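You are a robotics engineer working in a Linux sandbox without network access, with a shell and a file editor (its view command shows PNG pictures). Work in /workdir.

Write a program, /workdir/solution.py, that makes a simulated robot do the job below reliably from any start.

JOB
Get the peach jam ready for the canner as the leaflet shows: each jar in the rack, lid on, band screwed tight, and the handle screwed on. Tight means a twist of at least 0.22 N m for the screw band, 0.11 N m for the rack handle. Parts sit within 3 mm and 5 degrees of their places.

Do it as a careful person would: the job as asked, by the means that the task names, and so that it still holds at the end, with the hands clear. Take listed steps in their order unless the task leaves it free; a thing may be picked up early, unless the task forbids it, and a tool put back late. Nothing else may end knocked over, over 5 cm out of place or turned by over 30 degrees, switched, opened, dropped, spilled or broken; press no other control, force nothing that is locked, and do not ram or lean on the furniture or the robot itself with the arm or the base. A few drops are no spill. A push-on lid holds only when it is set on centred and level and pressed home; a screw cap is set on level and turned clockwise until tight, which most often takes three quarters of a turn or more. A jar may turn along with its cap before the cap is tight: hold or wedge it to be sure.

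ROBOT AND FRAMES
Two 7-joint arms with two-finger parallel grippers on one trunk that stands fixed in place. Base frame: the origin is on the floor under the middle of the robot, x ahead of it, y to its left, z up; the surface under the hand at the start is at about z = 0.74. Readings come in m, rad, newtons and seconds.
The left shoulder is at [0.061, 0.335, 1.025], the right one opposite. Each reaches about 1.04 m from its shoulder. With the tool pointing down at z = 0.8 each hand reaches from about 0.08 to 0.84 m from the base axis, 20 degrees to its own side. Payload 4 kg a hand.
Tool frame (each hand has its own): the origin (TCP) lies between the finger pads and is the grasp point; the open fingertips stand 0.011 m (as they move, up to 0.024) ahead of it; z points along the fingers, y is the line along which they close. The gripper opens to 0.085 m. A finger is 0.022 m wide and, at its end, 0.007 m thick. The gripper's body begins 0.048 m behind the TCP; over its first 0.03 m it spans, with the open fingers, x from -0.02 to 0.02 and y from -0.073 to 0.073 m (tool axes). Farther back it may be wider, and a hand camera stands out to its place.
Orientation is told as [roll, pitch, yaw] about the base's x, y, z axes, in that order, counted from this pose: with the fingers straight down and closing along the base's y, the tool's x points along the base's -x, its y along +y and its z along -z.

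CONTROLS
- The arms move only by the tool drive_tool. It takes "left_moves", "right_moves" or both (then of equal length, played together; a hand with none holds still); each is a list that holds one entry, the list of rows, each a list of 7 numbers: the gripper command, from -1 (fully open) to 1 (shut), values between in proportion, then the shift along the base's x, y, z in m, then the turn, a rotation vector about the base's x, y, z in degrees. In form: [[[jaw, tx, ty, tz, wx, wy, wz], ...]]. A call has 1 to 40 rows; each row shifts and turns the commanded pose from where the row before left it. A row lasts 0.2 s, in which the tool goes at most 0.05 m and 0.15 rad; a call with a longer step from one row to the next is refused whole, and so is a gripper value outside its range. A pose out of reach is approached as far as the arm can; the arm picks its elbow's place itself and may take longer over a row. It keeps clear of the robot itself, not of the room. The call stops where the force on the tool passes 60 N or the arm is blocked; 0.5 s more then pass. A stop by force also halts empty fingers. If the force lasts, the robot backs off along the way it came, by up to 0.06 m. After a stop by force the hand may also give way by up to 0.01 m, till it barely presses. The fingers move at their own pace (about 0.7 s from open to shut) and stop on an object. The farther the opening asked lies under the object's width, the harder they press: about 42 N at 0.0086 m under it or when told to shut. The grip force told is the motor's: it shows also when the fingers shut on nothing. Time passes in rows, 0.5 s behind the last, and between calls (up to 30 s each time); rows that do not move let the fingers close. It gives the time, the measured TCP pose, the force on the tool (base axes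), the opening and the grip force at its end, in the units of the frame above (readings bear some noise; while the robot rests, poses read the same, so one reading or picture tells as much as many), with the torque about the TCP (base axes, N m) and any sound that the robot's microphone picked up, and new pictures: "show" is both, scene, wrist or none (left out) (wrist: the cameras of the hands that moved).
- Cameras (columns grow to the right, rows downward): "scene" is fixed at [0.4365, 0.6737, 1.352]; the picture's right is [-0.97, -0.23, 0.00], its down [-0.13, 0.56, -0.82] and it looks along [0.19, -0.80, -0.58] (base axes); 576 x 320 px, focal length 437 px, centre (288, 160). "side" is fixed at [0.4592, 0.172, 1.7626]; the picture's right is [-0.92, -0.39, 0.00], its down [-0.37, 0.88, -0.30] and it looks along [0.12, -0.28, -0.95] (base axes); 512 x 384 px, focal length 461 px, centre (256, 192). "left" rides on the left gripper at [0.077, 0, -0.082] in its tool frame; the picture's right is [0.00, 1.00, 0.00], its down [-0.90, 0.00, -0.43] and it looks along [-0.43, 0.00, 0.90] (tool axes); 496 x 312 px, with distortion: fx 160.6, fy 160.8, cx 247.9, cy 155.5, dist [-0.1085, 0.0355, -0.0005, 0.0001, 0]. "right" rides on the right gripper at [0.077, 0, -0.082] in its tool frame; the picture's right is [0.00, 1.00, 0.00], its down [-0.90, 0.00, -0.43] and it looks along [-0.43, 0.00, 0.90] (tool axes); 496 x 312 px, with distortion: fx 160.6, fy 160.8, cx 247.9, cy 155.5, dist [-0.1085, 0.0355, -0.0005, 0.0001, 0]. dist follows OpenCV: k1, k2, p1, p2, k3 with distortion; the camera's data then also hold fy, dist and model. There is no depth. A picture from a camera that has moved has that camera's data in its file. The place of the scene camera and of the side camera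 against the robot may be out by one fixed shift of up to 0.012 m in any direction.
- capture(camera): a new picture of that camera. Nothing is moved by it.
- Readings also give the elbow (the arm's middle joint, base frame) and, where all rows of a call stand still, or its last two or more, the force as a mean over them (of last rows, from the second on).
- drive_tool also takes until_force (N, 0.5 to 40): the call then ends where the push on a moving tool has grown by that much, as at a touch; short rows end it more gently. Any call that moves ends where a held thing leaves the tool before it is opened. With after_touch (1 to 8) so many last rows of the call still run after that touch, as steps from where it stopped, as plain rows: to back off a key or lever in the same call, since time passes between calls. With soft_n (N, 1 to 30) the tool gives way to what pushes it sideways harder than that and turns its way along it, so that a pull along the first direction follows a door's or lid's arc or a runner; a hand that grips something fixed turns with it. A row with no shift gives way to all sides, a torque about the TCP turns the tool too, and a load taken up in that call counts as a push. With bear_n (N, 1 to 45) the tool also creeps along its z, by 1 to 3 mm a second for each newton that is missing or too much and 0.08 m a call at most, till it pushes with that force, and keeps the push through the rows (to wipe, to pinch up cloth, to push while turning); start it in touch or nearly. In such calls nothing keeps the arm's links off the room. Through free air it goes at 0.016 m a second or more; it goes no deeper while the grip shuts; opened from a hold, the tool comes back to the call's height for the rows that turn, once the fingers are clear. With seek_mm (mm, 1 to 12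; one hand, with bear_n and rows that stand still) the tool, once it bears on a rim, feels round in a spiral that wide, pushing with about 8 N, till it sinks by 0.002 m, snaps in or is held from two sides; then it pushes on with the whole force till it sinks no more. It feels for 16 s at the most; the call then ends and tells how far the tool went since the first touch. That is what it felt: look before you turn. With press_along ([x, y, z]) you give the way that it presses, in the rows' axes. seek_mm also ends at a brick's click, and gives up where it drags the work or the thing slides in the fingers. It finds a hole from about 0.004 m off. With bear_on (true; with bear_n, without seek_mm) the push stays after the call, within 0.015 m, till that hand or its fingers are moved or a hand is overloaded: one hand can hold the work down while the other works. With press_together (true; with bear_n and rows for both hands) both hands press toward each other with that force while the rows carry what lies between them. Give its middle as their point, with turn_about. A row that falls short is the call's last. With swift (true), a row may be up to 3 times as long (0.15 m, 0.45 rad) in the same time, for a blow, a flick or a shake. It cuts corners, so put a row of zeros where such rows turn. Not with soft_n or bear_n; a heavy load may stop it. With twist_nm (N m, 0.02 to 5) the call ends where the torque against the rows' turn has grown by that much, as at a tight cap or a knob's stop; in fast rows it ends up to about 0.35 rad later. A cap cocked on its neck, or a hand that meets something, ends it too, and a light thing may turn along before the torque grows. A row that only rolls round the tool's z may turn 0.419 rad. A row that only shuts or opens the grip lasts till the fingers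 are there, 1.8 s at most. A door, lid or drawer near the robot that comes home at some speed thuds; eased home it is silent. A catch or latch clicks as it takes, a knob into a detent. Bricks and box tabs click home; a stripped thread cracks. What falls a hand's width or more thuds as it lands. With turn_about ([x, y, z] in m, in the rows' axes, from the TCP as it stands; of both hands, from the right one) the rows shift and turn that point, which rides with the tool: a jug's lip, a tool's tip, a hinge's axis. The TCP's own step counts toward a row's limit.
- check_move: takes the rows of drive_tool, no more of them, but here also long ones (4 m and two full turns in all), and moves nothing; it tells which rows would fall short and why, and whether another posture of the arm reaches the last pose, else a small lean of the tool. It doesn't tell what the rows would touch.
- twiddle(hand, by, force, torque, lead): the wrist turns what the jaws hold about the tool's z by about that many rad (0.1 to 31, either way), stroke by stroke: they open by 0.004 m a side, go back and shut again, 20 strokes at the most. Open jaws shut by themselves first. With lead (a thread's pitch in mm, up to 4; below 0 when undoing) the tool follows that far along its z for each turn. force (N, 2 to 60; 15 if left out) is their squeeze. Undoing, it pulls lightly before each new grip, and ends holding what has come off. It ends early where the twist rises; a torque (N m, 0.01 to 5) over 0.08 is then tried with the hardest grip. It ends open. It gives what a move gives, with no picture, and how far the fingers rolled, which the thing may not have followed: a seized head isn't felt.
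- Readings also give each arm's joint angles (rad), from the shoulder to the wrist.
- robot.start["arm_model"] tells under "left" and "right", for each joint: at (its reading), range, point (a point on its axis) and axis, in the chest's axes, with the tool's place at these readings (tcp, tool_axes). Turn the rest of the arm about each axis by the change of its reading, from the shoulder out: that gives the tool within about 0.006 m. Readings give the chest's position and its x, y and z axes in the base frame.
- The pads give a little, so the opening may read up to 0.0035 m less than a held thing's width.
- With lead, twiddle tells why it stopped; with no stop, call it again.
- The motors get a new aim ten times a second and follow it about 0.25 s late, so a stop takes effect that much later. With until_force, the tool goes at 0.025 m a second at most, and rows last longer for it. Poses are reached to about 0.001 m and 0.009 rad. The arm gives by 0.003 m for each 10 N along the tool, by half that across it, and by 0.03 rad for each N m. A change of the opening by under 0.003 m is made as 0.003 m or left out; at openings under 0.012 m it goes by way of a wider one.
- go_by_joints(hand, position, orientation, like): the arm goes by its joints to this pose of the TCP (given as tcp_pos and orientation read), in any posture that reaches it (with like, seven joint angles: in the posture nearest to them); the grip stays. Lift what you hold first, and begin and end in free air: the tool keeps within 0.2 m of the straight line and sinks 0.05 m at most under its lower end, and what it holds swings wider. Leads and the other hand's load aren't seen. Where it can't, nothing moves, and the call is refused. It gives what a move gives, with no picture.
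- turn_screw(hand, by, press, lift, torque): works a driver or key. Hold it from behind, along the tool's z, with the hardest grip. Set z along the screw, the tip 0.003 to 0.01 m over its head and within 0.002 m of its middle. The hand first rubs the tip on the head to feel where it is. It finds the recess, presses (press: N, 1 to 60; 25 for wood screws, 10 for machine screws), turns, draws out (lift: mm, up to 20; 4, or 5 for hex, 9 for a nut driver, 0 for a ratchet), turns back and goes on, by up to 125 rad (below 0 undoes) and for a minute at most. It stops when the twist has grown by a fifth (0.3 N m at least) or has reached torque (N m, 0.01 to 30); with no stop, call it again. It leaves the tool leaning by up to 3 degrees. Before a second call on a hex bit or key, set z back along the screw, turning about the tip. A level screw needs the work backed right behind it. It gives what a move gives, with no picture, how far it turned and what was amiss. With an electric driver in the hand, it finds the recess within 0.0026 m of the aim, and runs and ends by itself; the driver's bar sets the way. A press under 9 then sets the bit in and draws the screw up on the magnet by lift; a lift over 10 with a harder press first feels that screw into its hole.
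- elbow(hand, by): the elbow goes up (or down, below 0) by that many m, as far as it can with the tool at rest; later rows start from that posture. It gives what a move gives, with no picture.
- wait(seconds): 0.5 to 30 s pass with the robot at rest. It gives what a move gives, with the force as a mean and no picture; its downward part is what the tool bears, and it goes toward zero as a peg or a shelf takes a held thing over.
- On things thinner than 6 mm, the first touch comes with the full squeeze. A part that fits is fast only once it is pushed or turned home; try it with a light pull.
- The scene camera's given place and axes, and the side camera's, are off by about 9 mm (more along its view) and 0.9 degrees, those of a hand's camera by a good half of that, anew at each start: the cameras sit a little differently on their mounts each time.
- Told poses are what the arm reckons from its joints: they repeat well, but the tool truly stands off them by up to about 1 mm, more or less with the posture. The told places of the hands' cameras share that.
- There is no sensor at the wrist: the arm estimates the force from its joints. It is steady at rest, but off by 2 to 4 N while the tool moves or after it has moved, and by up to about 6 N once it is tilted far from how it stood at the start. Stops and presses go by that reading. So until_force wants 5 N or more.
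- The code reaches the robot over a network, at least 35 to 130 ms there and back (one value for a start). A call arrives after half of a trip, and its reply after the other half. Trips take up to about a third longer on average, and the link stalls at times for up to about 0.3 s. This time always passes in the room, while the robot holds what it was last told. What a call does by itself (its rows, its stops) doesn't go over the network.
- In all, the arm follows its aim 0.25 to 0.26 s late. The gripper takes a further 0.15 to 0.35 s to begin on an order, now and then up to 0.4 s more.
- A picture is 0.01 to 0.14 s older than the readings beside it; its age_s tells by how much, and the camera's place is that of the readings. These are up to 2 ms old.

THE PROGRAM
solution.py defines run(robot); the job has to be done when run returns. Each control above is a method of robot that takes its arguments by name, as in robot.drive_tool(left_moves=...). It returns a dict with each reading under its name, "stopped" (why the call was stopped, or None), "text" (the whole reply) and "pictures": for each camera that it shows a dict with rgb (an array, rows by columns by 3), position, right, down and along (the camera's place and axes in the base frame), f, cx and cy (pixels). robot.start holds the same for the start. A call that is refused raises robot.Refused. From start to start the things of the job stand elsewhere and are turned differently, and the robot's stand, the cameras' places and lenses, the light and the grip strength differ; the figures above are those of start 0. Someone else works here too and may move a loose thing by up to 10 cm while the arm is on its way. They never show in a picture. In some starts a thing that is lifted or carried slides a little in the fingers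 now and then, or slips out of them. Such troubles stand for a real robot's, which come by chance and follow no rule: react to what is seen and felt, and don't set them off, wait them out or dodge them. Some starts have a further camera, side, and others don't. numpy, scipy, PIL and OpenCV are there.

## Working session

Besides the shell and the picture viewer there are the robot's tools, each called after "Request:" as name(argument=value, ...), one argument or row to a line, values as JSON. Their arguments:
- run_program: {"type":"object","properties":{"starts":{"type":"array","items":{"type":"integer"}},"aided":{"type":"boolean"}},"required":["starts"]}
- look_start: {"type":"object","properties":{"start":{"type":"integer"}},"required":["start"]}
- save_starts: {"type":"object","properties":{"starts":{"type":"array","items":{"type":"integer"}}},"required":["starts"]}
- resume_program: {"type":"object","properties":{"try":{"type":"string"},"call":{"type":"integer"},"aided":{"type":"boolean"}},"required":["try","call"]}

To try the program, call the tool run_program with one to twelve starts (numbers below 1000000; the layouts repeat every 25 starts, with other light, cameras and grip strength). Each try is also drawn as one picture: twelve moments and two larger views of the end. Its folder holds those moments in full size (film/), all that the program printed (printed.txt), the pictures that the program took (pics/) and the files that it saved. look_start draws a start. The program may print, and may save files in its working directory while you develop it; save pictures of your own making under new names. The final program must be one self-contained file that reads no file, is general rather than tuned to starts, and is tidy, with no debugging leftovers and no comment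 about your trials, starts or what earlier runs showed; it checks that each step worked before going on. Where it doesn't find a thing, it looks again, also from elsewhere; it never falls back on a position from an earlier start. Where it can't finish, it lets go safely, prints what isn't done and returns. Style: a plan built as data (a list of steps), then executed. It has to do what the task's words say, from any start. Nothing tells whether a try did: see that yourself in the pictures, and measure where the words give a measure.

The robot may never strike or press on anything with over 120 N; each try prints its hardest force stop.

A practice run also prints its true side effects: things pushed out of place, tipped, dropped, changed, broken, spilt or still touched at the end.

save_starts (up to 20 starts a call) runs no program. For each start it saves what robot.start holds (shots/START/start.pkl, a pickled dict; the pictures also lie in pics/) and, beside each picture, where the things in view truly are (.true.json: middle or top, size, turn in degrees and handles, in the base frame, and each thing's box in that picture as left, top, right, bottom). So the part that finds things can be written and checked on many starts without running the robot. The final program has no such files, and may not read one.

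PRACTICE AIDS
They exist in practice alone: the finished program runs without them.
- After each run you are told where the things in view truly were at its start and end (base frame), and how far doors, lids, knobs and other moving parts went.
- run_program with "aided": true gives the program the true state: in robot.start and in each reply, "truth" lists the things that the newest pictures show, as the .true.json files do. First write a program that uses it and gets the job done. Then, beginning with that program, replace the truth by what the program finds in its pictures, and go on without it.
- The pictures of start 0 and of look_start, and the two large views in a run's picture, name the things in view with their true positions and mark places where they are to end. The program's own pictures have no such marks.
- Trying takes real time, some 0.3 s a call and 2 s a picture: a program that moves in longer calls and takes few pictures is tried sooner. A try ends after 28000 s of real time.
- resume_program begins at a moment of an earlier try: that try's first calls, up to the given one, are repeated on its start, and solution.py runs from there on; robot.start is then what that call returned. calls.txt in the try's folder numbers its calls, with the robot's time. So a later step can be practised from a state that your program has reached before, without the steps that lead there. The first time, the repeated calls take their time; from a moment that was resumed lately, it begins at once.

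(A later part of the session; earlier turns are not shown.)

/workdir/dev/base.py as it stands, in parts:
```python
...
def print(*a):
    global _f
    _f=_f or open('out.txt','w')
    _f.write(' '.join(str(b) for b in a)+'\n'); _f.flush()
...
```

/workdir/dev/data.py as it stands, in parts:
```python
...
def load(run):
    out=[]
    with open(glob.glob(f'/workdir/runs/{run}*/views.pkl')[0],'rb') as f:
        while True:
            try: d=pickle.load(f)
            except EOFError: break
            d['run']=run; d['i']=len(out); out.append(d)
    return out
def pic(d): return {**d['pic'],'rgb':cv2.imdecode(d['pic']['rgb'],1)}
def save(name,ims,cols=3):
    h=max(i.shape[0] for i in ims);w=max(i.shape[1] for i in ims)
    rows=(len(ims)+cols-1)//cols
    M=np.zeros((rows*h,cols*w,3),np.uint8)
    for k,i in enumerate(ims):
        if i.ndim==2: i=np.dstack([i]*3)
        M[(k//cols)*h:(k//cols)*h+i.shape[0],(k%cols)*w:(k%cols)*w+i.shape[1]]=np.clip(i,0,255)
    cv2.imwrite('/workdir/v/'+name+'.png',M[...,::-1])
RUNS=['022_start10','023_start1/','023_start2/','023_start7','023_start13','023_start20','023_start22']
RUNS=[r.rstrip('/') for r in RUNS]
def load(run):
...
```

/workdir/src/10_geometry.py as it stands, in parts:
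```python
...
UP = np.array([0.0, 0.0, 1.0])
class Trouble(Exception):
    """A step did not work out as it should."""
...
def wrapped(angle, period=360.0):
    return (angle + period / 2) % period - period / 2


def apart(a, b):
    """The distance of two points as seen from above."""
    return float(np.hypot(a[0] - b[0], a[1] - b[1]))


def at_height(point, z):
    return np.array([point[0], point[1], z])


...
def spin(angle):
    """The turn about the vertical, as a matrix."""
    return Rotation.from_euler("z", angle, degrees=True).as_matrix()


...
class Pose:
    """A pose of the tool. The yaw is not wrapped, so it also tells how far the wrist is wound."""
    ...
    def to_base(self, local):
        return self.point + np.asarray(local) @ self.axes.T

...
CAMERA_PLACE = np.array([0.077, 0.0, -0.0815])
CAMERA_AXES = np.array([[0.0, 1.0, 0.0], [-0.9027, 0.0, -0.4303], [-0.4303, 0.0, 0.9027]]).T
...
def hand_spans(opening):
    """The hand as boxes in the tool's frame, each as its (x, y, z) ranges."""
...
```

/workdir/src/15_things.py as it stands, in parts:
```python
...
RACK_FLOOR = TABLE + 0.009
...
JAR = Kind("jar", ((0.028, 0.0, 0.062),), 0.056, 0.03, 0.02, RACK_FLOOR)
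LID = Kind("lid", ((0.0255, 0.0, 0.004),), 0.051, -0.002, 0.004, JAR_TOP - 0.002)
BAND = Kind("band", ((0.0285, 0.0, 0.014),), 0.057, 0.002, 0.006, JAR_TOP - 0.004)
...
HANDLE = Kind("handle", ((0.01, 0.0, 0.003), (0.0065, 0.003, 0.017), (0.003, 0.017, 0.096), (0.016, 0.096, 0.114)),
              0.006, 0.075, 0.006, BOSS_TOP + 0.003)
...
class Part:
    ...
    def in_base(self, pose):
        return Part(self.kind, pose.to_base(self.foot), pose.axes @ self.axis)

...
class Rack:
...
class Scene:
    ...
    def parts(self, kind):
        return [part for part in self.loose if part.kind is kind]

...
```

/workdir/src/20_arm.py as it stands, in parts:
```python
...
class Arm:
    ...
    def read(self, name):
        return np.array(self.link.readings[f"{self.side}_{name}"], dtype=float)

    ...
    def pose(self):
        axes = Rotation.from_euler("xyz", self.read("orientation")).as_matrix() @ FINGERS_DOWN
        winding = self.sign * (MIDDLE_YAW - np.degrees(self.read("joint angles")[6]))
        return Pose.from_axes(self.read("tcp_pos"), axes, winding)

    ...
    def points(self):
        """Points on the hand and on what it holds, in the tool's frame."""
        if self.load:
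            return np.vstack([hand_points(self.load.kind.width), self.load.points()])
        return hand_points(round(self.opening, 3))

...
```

View /workdir/v/a.png

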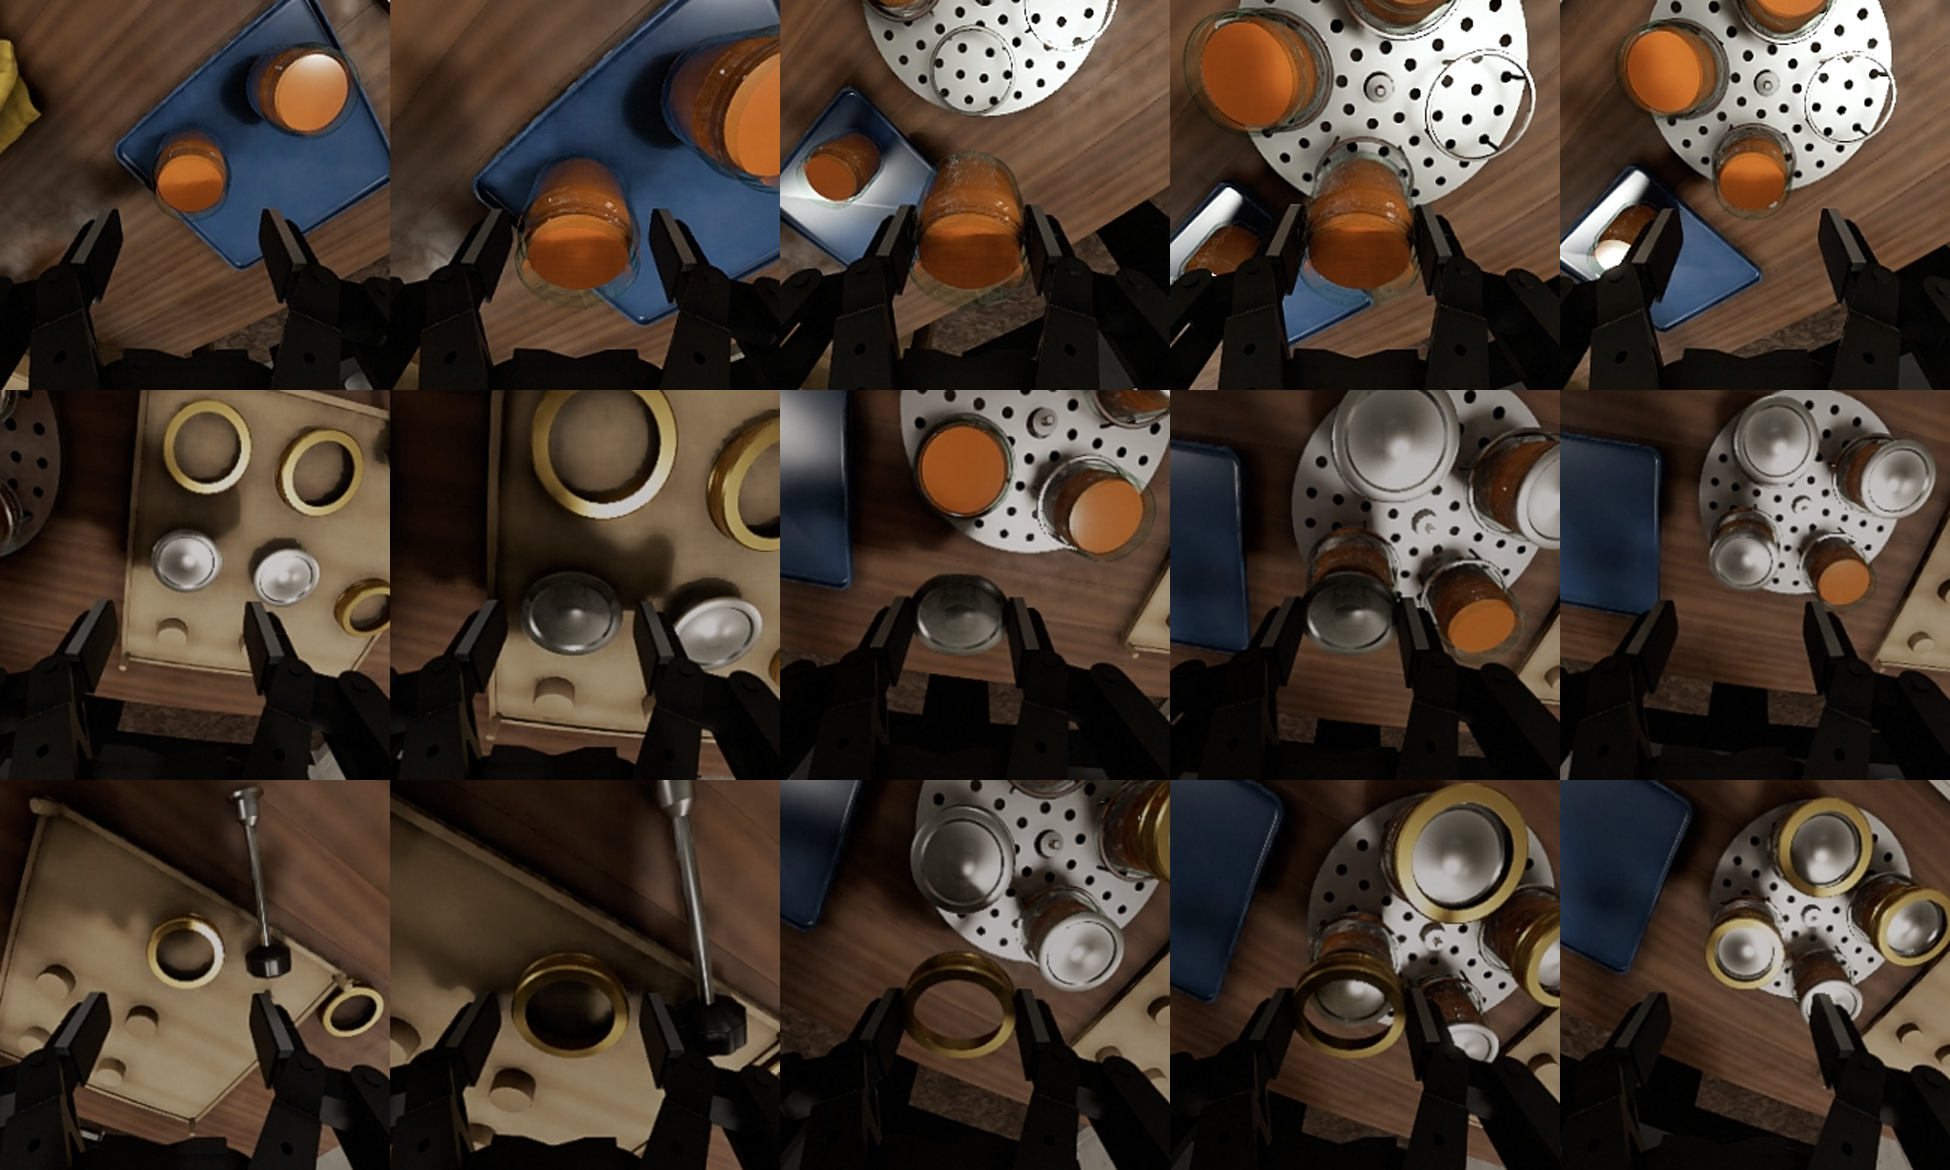

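```bash
cd /workdir && cat > src/30_camera.py <<'E'


# ---------------------------------------------------------------------------
# Pictures of the hands' cameras
# ---------------------------------------------------------------------------

@lru_cache(maxsize=4)
def pixel_rays(lens, rows, columns):
    """The ray of each pixel, in the camera's frame."""
    fx, fy, cx, cy, *distortion = lens
    pixels = np.stack(np.meshgrid(np.arange(columns), np.arange(rows)), axis=-1).reshape(-1, 1, 2).astype(float)
    matrix = np.array([[fx, 0.0, cx], [0.0, fy, cy], [0.0, 0.0, 1.0]])
    flat = cv2.undistortPointsIter(pixels, matrix, np.array(distortion), None, None, (cv2.TERM_CRITERIA_COUNT, 20, 0.0))
    return np.dstack([flat.reshape(rows, columns, 2), np.ones((rows, columns))]).astype(np.float32)


def camera_in_tool(mount):
    """The camera's place and axes in the tool's frame; mount is its shift and turn from where it should be."""
    return CAMERA_PLACE + CAMERA_AXES @ mount[:3], CAMERA_AXES @ Rotation.from_rotvec(mount[3:]).as_matrix()


@lru_cache(maxsize=32)
def hand_outline(lens, rows, columns, mount, opening):
    """The pixels that show the hand itself."""
    place, axes = camera_in_tool(np.array(mount))
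    inverse = 1.0 / (pixel_rays(lens, rows, columns) @ axes.T.astype(np.float32) + 1e-9)
    covered = np.zeros((rows, columns), bool)
    for span in hand_spans(opening)[:11]:
        low, high = [(span[:, end] - place).astype(np.float32) * inverse for end in (0, 1)]
        covered |= np.maximum(np.minimum(low, high).max(axis=2), 0.0) < np.maximum(low, high).min(axis=2)
    return covered


class View:
    """A picture, and the place from which it was taken."""

    def __init__(self, picture, pose, opening, mount, load=None):
        self.lens = (picture["f"], picture["fy"], picture["cx"] - 0.5, picture["cy"] - 0.5, *picture["dist"])
        self.rgb = picture["rgb"].astype(np.float32)
        self.pose = pose
        self.remount(mount)
        self.hand = hand_outline(self.lens, *self.rgb.shape[:2], tuple(mount), round(opening, 3))
        self.hide([load.in_base(pose)] if load else [])

    def remount(self, mount):
        place, axes = camera_in_tool(mount)
        self.place, self.axes = self.pose.to_base(place), self.pose.axes @ axes

    def hide(self, parts):
        """Leave out the pixels that show the hand or these parts."""
        covered = self.hand.astype(np.uint8)
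        for part in parts:
            cv2.fillConvexPoly(covered, cv2.convexHull(self.project(part.points()).round().astype(np.int32)), 1)
        self.clear = 1.0 - cv2.dilate(covered, np.ones((5, 5), np.uint8)).astype(np.float32)

    def project(self, points):
        fx, fy, cx, cy, k1, k2, p1, p2, k3 = self.lens
        local = (points - self.place) @ self.axes
        x, y = [np.clip(local[..., k] / np.maximum(local[..., 2], 1e-4), -4.0, 4.0) for k in (0, 1)]
        square = x * x + y * y
        gain = 1.0 + square * (k1 + square * (k2 + square * k3))
        return np.stack([cx + fx * (x * gain + 2.0 * p1 * x * y + p2 * (square + 2.0 * x * x)),
                         cy + fy * (y * gain + p1 * (square + 2.0 * y * y) + 2.0 * p2 * x * y)], axis=-1)

    def sample(self, points):
        """The colours at a table of points, and which of them are in clear view."""
        pixels = self.project(points).astype(np.float32)
        colours = cv2.remap(self.rgb, pixels, None, cv2.INTER_CUBIC, borderMode=cv2.BORDER_REPLICATE)
        return np.maximum(colours, 0.0), cv2.remap(self.clear, pixels, None, cv2.INTER_LINEAR) > 0.99


class Plan:
    """A picture redrawn as a map of a level square; rows run along x and columns along y."""

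    def __init__(self, view, centre, half, step):
        ticks = np.arange(-round(half / step), round(half / step) + 1) * step
        self.corner, self.step = centre - [ticks[-1], ticks[-1], 0.0], step
        self.points = centre + np.dstack([*np.meshgrid(ticks, ticks, indexing="ij"), np.zeros((len(ticks),) * 2)])
        self.rgb, self.clear = view.sample(self.points)

    def at(self, row, column):
        return self.corner + np.array([row, column, 0.0]) * self.step

    def disc(self, radius):
        size = 2 * round(radius / self.step) + 1
        return cv2.getStructuringElement(cv2.MORPH_ELLIPSE, (size, size))

    def blurred(self, image, sigma):
        return cv2.GaussianBlur(image.astype(np.float32), (0, 0), sigma / self.step)

    def stencil(self, offsets, weights=1.0):
        """A kernel that takes the weighted mean over these offsets."""
        cells = np.round(offsets[:, :2] / self.step).astype(int)
        reach = np.abs(cells).max()
        kernel = np.zeros((2 * reach + 1,) * 2, np.float32)
        np.add.at(kernel, tuple((cells + reach).T), weights / np.float32(len(cells)))
        return kernel

    def peaks(self, score, least, spacing):
        """The places and heights of the score's peaks, the highest first."""
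        rows, columns = np.nonzero((score >= cv2.dilate(score, self.disc(spacing))) & (score > least))
        return sorted(((self.at(*cell), float(score[cell])) for cell in zip(rows, columns)), key=lambda peak: -peak[1])


def correlate(image, kernel):
    return cv2.filter2D(image.astype(np.float32), -1, kernel, borderType=cv2.BORDER_CONSTANT)


# ---------------------------------------------------------------------------
# Seeing the rack
# ---------------------------------------------------------------------------

def darkness(plan):
    """How much darker each spot is than what lies round it, for spots the size of the rack's holes."""
    grey = plan.rgb.mean(axis=2)
    around = cv2.morphologyEx(grey, cv2.MORPH_CLOSE, plan.disc(0.007))
    return (around - grey) / (around + 5.0) * plan.clear


def see_holes(view, centre):
    """The middles of the round, dark spots that may be holes of a rack at this place."""
    plan = Plan(view, centre, Rack.RADIUS + 0.012, 0.0005)
    dark = darkness(plan)
    spots = (dark > np.maximum(0.5 * cv2.dilate(dark, plan.disc(0.003)), 0.2)).astype(np.uint8)
    count, labels, stats, middles = cv2.connectedComponentsWithStats(spots)
    clear = cv2.erode(plan.clear.astype(np.uint8), plan.disc(0.001))
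    holes = []
    for label in range(1, count):
        if 0.6 < stats[label, cv2.CC_STAT_AREA] * plan.step ** 2 / (np.pi * Rack.HOLE_RADIUS ** 2) < 1.6:
            cells = np.nonzero(labels == label)
            narrow, wide = np.linalg.eigvalsh(np.cov(cells))
            if wide < 1.5 * narrow and clear[cells].all():
                holes.append(plan.at(*middles[label][::-1]))
    return np.array(holes).reshape(-1, 3)


def match_holes(holes, rack, within):
    """Those of the seen holes that lie near one of the rack's, and the numbers of these."""
    gaps = np.linalg.norm(holes[:, None] - rack.holes(), axis=2)
    near = gaps.min(axis=1) < within
    return holes[near], gaps.argmin(axis=1)[near]


def fit_rack(view, rack):
    """The rack's exact place, from the holes seen round a rough one, and how many holes agree."""
    holes = see_holes(view, rack.centre)
    for within in (0.005, 0.0025, 0.0015):
        seen, numbers = match_holes(holes, rack, within)
        if len(seen) < 5:
            return rack, 0
        model = rack.holes()[numbers]
        a, b = model - model.mean(axis=0), seen - seen.mean(axis=0)
        turn = np.degrees(np.arctan2(np.cross(a, b)[:, 2].sum(), (a * b).sum()))
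        rack = Rack(seen.mean(axis=0) + spin(turn) @ (rack.centre - model.mean(axis=0)), rack.yaw + turn)
    return rack, len(seen)


def find_rack(view, around, reach, near_yaw=0.0):
    """The rack, by the pattern of its holes, within reach of a place; or None."""
    plan = Plan(view, at_height(around, RACK_FLOOR), reach + Rack.RADIUS, 0.0015)
    dark = darkness(plan)
    spots = np.minimum(plan.blurred(dark, 0.0025) - plan.blurred(dark, 0.005), 0.15)
    guesses = []
    for yaw in near_yaw + np.arange(-45.0, 45.0, 2.5):
        score = correlate(spots, plan.stencil(Rack(np.zeros(3), yaw).holes()))
        guesses.append((score.max(), Rack(plan.at(*np.unravel_index(score.argmax(), score.shape)), yaw)))
    fits = [fit_rack(view, guess) for _, guess in sorted(guesses, key=lambda guess: -guess[0])[:3]]
    rack, count = max(fits, key=lambda fit: fit[1])
    return rack if count >= 12 else None


def track_rack(view, rack):
    """The rack, looked for first where it was; or None."""
    near, count = fit_rack(view, rack)
    if count >= 8 and apart(near.centre, rack.centre) < 0.004 and abs(near.yaw - rack.yaw) < 3.0:
        return near
    return find_rack(view, rack.centre, 0.11, rack.yaw)


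def fit_mount(views, rack):
    """How the camera sits on the hand, and where the rack is, so that all views agree on the holes."""
    sightings = []
    for view in views:
        seen = find_rack(view, rack.centre, 0.03, rack.yaw)
        if seen:
            holes, numbers = match_holes(see_holes(view, seen.centre), seen, 0.004)
            sightings.append((view, view.project(holes), numbers))
    if len(sightings) < len(views) - 1:
        raise Trouble("the rack's holes are not to be seen")

    def placed(x):
        return Rack(rack.centre + [x[6], x[7], 0.0], rack.yaw + np.degrees(x[8]))

    def misses(x):
        holes = placed(x).holes()
        for view in views:
            view.remount(x[:6])
        return np.concatenate([view.project(holes[numbers]) - pixels for view, pixels, numbers in sightings]).ravel()

    fit = least_squares(misses, np.zeros(9), loss="soft_l1", f_scale=0.3, x_scale=0.001)
    if np.median(np.abs(fit.fun)) > 0.4:
        raise Trouble("the views of the rack do not agree")
    fit_mount.last = (np.median(np.abs(fit.fun)), [len(s[2]) for s in sightings])
    return fit.x[:6], placed(fit.x)
E
cat > dev/lib.py <<'E'
import glob, time
from data import *
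for _f in sorted(glob.glob('/workdir/src/[1-3]*.py')): exec(compile(open(_f).read(), _f, 'exec'))
def log(*a): print(*a)
KINDS={k.name:k for k in (JAR,LID,BAND,HANDLE)}
NAMES = {'jar': 'jam jar', 'lid': 'flat canning lid', 'band': 'screw band','handle':'rack handle','rack':'canning rack','board':'board'}
def things(d,n): return [t for t in d['truth'] if NAMES[n] in t['name']]
def tpart(kind,t): return Part(kind, np.array(t['centre'])-UP*kind.height/2)
try: MOUNTS=pickle.load(open('/workdir/dev/mounts.pkl','rb'))
except Exception: MOUNTS={}
def held(d): return d['load'] and Part(KINDS[d['load'][0]],d['load'][1].copy(),d['load'][2].copy())
def mk(d,mount=None):
    if mount is None: mount=MOUNTS.get((d['run'],d['side']), d['mount'])
    return View(pic(d),Pose(*d['pose']),d['width'],mount,held(d))
E
cat > dev/t1.py <<'E'
from lib import *
M={}
for r in RUNS:
    D=load(r); t0=time.time()
    rack=find_rack(mk(D[0],np.zeros(6)),np.array([0.65,0.05,0]),0.22)
    T=things(D[0],'rack')[0]
    print(r,rack.centre,round(rack.yaw,1),T['centre'],wrapped(T['yaw'],90),round(time.time()-t0,1))
    for side in('left','right'):
        t0=time.time()
        V=[mk(d,np.zeros(6)) for d in D if d['side']==side and 'calibrate' in d['tag']]
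        m,rk=fit_mount(V,rack); M[r,side]=m
        print('   ',side,(m[:3]*1000).round(1),np.degrees(m[3:]).round(2),rk.centre,round(rk.yaw,2),fit_mount.last,round(time.time()-t0,1))
pickle.dump(M,open('mounts.pkl','wb'))
E
cd dev && python3 t1.py
```

```text
022_start10 [0.7018 0.1736 0.749 ] 2.5 [0.704, 0.167, 0.757] 3.0 0.6
    left [ 7.  -2.9  1.9] [ 0.22  0.12 -1.04] [0.7052 0.167  0.749 ] 3.56 (np.float64(0.12878219796416346), [45, 40, 36, 38, 37]) 1.5
    right [-0.1 -3.7  4.1] [-0.28 -0.27  0.32] [0.7041 0.1663 0.749 ] 3.21 (np.float64(0.1271568786385444), [46, 46, 37, 34, 43]) 1.4
023_start1 [0.6434 0.0062 0.749 ] 4.1 [0.648, 0.008, 0.757] 4.0 0.3Traceback (most recent call last):
  File "/workdir/dev/t1.py", line 11, in <module>
    m,rk=fit_mount(V,rack); M[r,side]=m
         ~~~~~~~~~^^^^^^^^
  File "/workdir/src/30_camera.py", line 189, in fit_mount
    raise Trouble("the rack's holes are not to be seen")
lib.Trouble: the rack's holes are not to be seen
```

```bash
cd /workdir/dev && cat > t2.py <<'E'
from lib import *
D=load('023_start1'); ims=[]
for d in D:
    if 'calibrate' in d['tag']:
        v=mk(d,np.zeros(6)); c=np.array([0.6434,0.0062,0.749])
        p=Plan(v,c,Rack.RADIUS+0.012,0.0005); im=np.clip(p.rgb,0,255).astype(np.uint8).copy(); im[~p.clear]//=3; im[~p.clear,2]=90
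        H=see_holes(v,c)
        for h in H: cv2.circle(im,tuple(int(round(a)) for a in ((h-p.corner)/p.step)[1::-1]),9,(255,0,0),1)
        print(len(H), find_rack(v,c,0.03,4.1)); ims.append(im[::-1,::-1])
save('a',ims,5)
E
python3 t2.py
```

```text
51 Rack(centre=array([0.6446, 0.0051, 0.749 ]), yaw=np.float64(4.158804117914656))
41 Rack(centre=array([0.6437, 0.0096, 0.749 ]), yaw=np.float64(4.132400327297617))
38 None
38 None
42 Rack(centre=array([0.6447, 0.0055, 0.749 ]), yaw=np.float64(4.0438041325134915))
50 Rack(centre=array([0.6433, 0.0138, 0.749 ]), yaw=np.float64(4.159826894240853))
39 Rack(centre=array([0.6414, 0.0077, 0.749 ]), yaw=np.float64(4.1980728659584265))
36 Rack(centre=array([0.6416, 0.0108, 0.749 ]), yaw=np.float64(4.135336386165212))
39 Rack(centre=array([0.6497, 0.0143, 0.749 ]), yaw=np.float64(4.073919426724756))
36 Rack(centre=array([0.645 , 0.0149, 0.749 ]), yaw=np.float64(4.3021819860779456))
```

View /workdir/v/a.png

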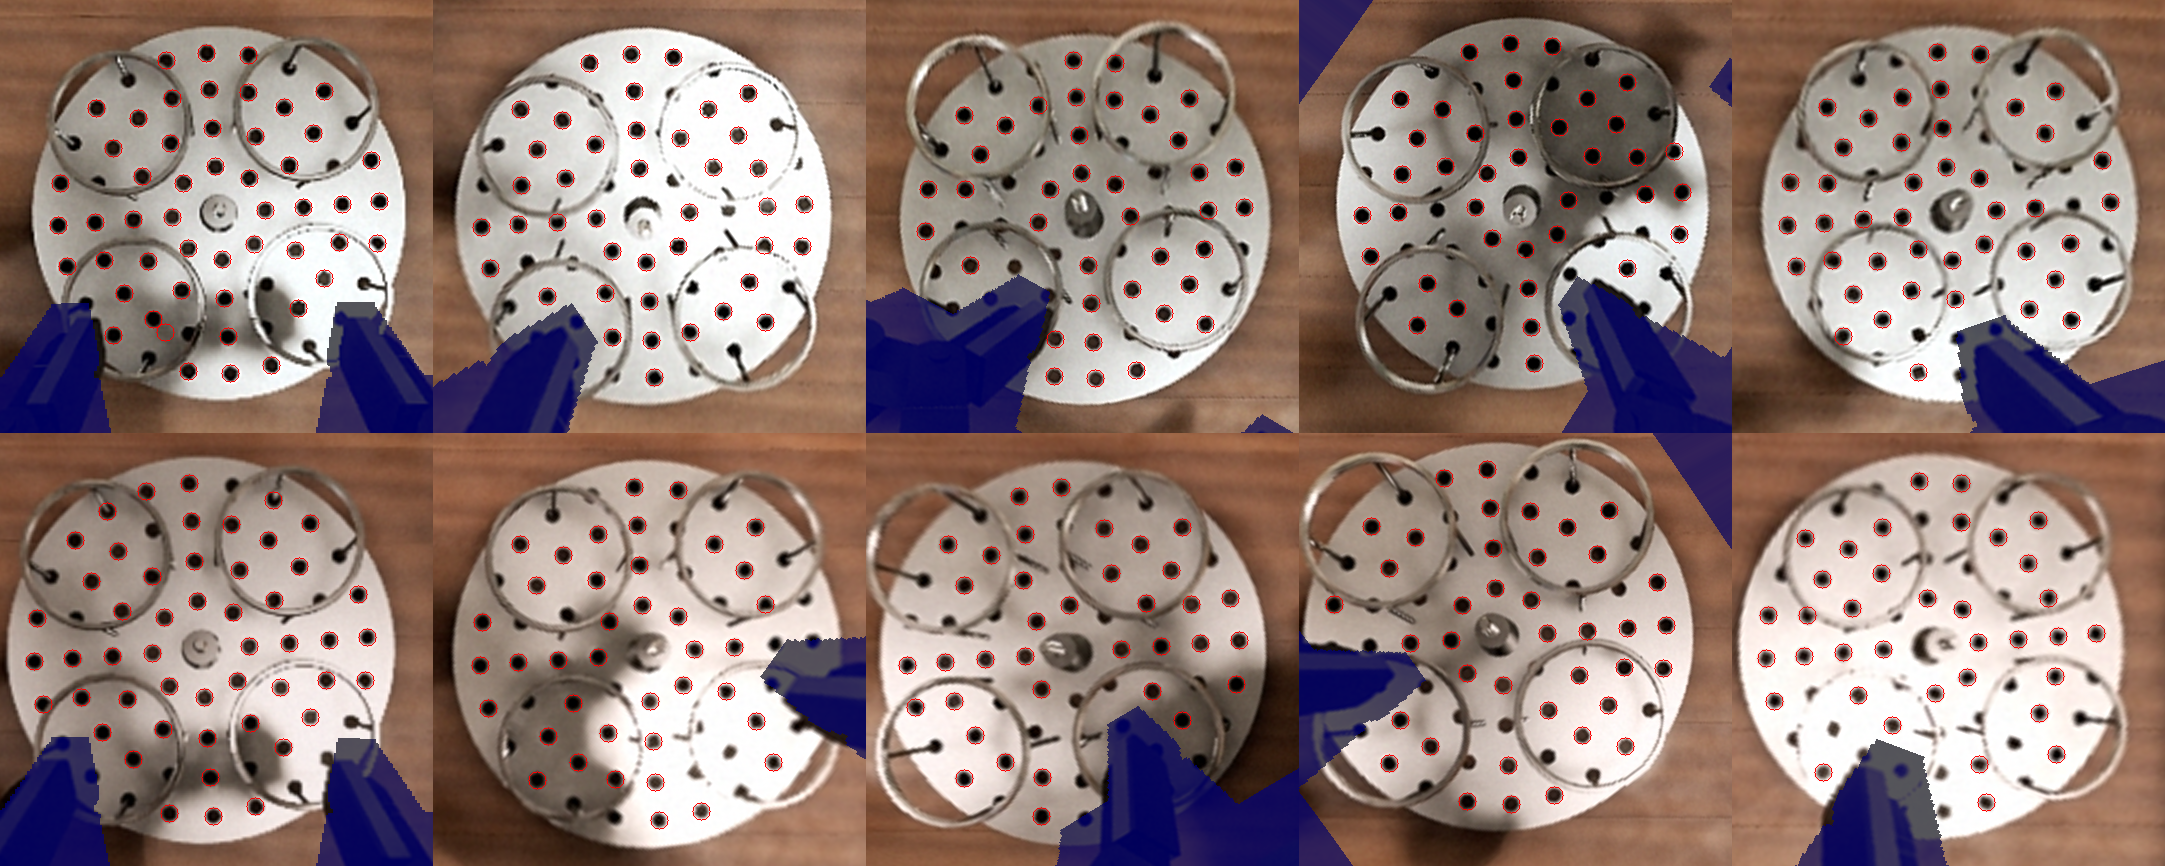

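```bash
cd /workdir && python3 - <<'E'
import re
p='src/30_camera.py'; s=open(p).read()
a=s.index('def match_holes'); b=s.index('def find_rack')
s=s[:a]+'''def fit_rack(view, rack):
    """The rack's exact place from a rough one, with the holes that agree on it and their numbers."""
    holes = see_holes(view, rack.centre) @ [1.0, 1j, 0.0]
    pattern = Rack(np.zeros(3), 0.0).holes() @ [1.0, 1j, 0.0]
    centre, turn = complex(*rack.centre[:2]), np.exp(1j * np.radians(rack.yaw))
    for within in (0.006, 0.004, 0.0025, 0.002):
        gaps = np.abs(holes[:, None] - (centre + turn * pattern))
        near = gaps.min(axis=1) < within
        if near.sum() < 5:
            return rack, [], []
        seen, numbers = holes[near], gaps.argmin(axis=1)[near]
        turn, centre = np.linalg.lstsq(np.vander(pattern[numbers], 2), seen, rcond=None)[0]
    turn /= abs(turn)
    centre = (seen - turn * pattern[numbers]).mean()
    rack = Rack(np.array([centre.real, centre.imag, RACK_FLOOR]), rack.yaw + wrapped(np.angle(turn, deg=True) - rack.yaw))
    return rack, np.array([[hole.real, hole.imag, RACK_FLOOR] for hole in seen]), numbers


'''+s[b:]
s=s.replace('''    rack, count = max(fits, key=lambda fit: fit[1])
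    return rack if count >= 12 else None''','''    rack, holes, _ = max(fits, key=lambda fit: len(fit[1]))
    return rack if len(holes) >= 12 else None''')
s=s.replace('''    near, count = fit_rack(view, rack)
    if count >= 8 and''','''    near, holes, _ = fit_rack(view, rack)
    if len(holes) >= 8 and''')
a=s.index('def fit_mount')
s=s[:a]+'''def fit_mount(views, rack):
    """How the camera sits on the hand, and where the rack is, so that all views agree on the holes."""
    def placed(x):
        return Rack(rack.centre + [x[6], x[7], 0.0], rack.yaw + np.degrees(x[8]))

    def misses(x):
        for view in views:
            view.remount(x[:6])
        holes = placed(x).holes()
        return np.concatenate([view.project(holes[numbers]) - pixels for view, pixels, numbers in sightings]).ravel()

    x = np.zeros(9)
    for needed in (2, len(views) - 1):
        racks = [(view, find_rack(view, placed(x).centre, 0.03, rack.yaw)) for view in views]
        fits = [(view, *fit_rack(view, seen)[1:]) for view, seen in racks if seen]
        sightings = [(view, view.project(holes), numbers) for view, holes, numbers in fits if len(holes)]
        if len(sightings) < needed:
            raise Trouble("the rack's holes are not to be seen")
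        x = least_squares(misses, x, loss="soft_l1", f_scale=0.3, x_scale=0.001).x
        if max(np.median(np.abs(miss)) for miss in np.array_split(misses(x), 2 * len(sightings))) > 0.8:
            raise Trouble("the views of the rack do not agree")
    fit_mount.last = (round(np.median(np.abs(misses(x))),2), round(max(np.median(np.abs(miss)) for miss in np.array_split(misses(x), 2 * len(sightings))),2), [len(s[2]) for s in sightings])
    return x[:6], placed(x)
'''
open(p,'w').write(s)
E
cd dev && python3 t1.py
```

```text
022_start10 [0.7018 0.1736 0.749 ] 2.5 [0.704, 0.167, 0.757] 3.0 0.6
    left [ 6.9 -2.9  1.9] [ 0.22  0.12 -1.03] [0.7052 0.167  0.749 ] 3.55 (np.float64(0.13), np.float64(0.22), [45, 41, 36, 38, 37]) 3.4
    right [-0.2 -3.6  4.1] [-0.28 -0.27  0.32] [0.7041 0.1663 0.749 ] 3.21 (np.float64(0.12), np.float64(0.24), [46, 46, 37, 34, 43]) 3.2
023_start1 [0.6435 0.0061 0.749 ] 4.1 [0.648, 0.008, 0.757] 4.0 0.5
    left [-2.6 -2.  -5.4] [ 0.2  -0.26  0.01] [0.6476 0.0083 0.749 ] 4.1 (np.float64(0.15), np.float64(0.27), [49, 41, 37, 38, 41]) 3.6
    right [ 4.5 -3.4  0.7] [ 0.15  0.13 -0.2 ] [0.6473 0.0085 0.749 ] 4.36 (np.float64(0.12), np.float64(0.25), [50, 40, 37, 39, 36]) 3.3
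023_start2 [0.7195 0.0764 0.749 ] -1.0 [0.723, 0.071, 0.757] -1.0 0.4
    left [ 4.6 -0.9 -7.9] [-0.22  0.02 -0.18] [0.723  0.0705 0.749 ] -0.87 (np.float64(0.08), np.float64(0.1), [45, 40, 36, 43, 34]) 3.3
    right [ 4.4  1.6 -1.7] [ 0.15 -0.32  0.06] [0.7232 0.0705 0.749 ] -0.95 (np.float64(0.1), np.float64(0.15), [45, 40, 36, 43, 39]) 3.2
023_start7 [0.6254 0.024  0.749 ] -4.4 [0.623, 0.023, 0.757] -5.0 0.5
    left [ 3.5 -0.4  3.1] [-0.55 -0.21 -0.23] [0.6236 0.0226 0.749 ] -4.04 (np.float64(0.18), np.float64(0.53), [45, 44, 39, 39, 42]) 3.3
    right [ 7.3 -0.3  2.3] [-0.18  0.05 -0.46] [0.6232 0.0219 0.749 ] -4.51 (np.float64(0.16), np.float64(0.36), [45, 41, 38, 40, 39]) 3.4
023_start13 [0.6987 0.009  0.749 ] -0.5 [0.695, 0.015, 0.757] 0.0 0.4
    left [-0.8 -0.  13.1] [ 0.11  0.07 -0.55] [0.6953 0.0149 0.749 ] 0.1 (np.float64(0.12), np.float64(0.21), [44, 42, 37, 45, 38]) 3.2
    right [-0.7  2.9 -9.9] [ 0.04 -0.59  0.38] [0.6944 0.0135 0.749 ] -0.22 (np.float64(0.11), np.float64(0.15), [47, 40, 38, 41, 37]) 3.3
023_start20 [0.6982 0.0305 0.749 ] 1.8 [0.694, 0.035, 0.757] 1.0 0.4
    left [-2.8  4.6  0.4] [ 0.21 -0.46  0.15] [0.6942 0.0354 0.749 ] 1.53 (np.float64(0.12), np.float64(0.22), [44, 43, 38, 44, 39]) 2.9
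    right [-3.2  0.5 -3.9] [ 0.04 -0.62  0.13] [0.6944 0.0348 0.749 ] 1.53 (np.float64(0.09), np.float64(0.22), [46, 43, 37, 42, 39]) 2.7
023_start22 [0.7112 0.1171 0.749 ] -1.6 [0.709, 0.119, 0.757] -1.0 0.4
    left [-1.5  3.9 -5.6] [-0.31  0.1  -0.49] [0.7087 0.119  0.749 ] -1.08 (np.float64(0.07), np.float64(0.1), [43, 41, 36, 39, 37]) 2.9
    right [-3.5  1.4 -3.4] [0.18 0.02 0.12] [0.7096 0.1188 0.749 ] -1.29 (np.float64(0.09), np.float64(0.26), [43, 43, 36, 42, 44]) 3.1
```

```bash
cd /workdir/dev && cat > t2.py <<'E'
from lib import *
import sys
kind=KINDS[sys.argv[1]]; dz=float(sys.argv[2])
ims=[]
for r in ['022_start10','023_start7','023_start13','023_start20','023_start22']:
    D=[d for d in load(r) if d['step'].startswith('put '+kind.name)]
    for d in D[:10]:
        v=mk(d); v.hide([])
        T=[tpart(kind,t) for t in things(d,kind.name)]
        if not T: ims.append(np.zeros((161,161,3))); continue
        p=min(T,key=lambda p:apart(p.foot,d['pose'][0]+v.pose.axes[:,2]*0.03))
        P=Plan(v,p.top+UP*dz,0.04,0.0004); im=np.clip(P.rgb*1.3,0,255).astype(np.uint8).copy(); im[~P.clear,2]=120
        ims.append(im[::-1,::-1])
save('a',ims,10)
E
python3 t2.py jar -0.006; cp ../v/a.png ../v/jar.png; python3 t2.py lid 0; cp ../v/a.png ../v/lid.png;  python3 t2.py band 0; cp ../v/a.png ../v/band.png
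```

```text
(no output)
```

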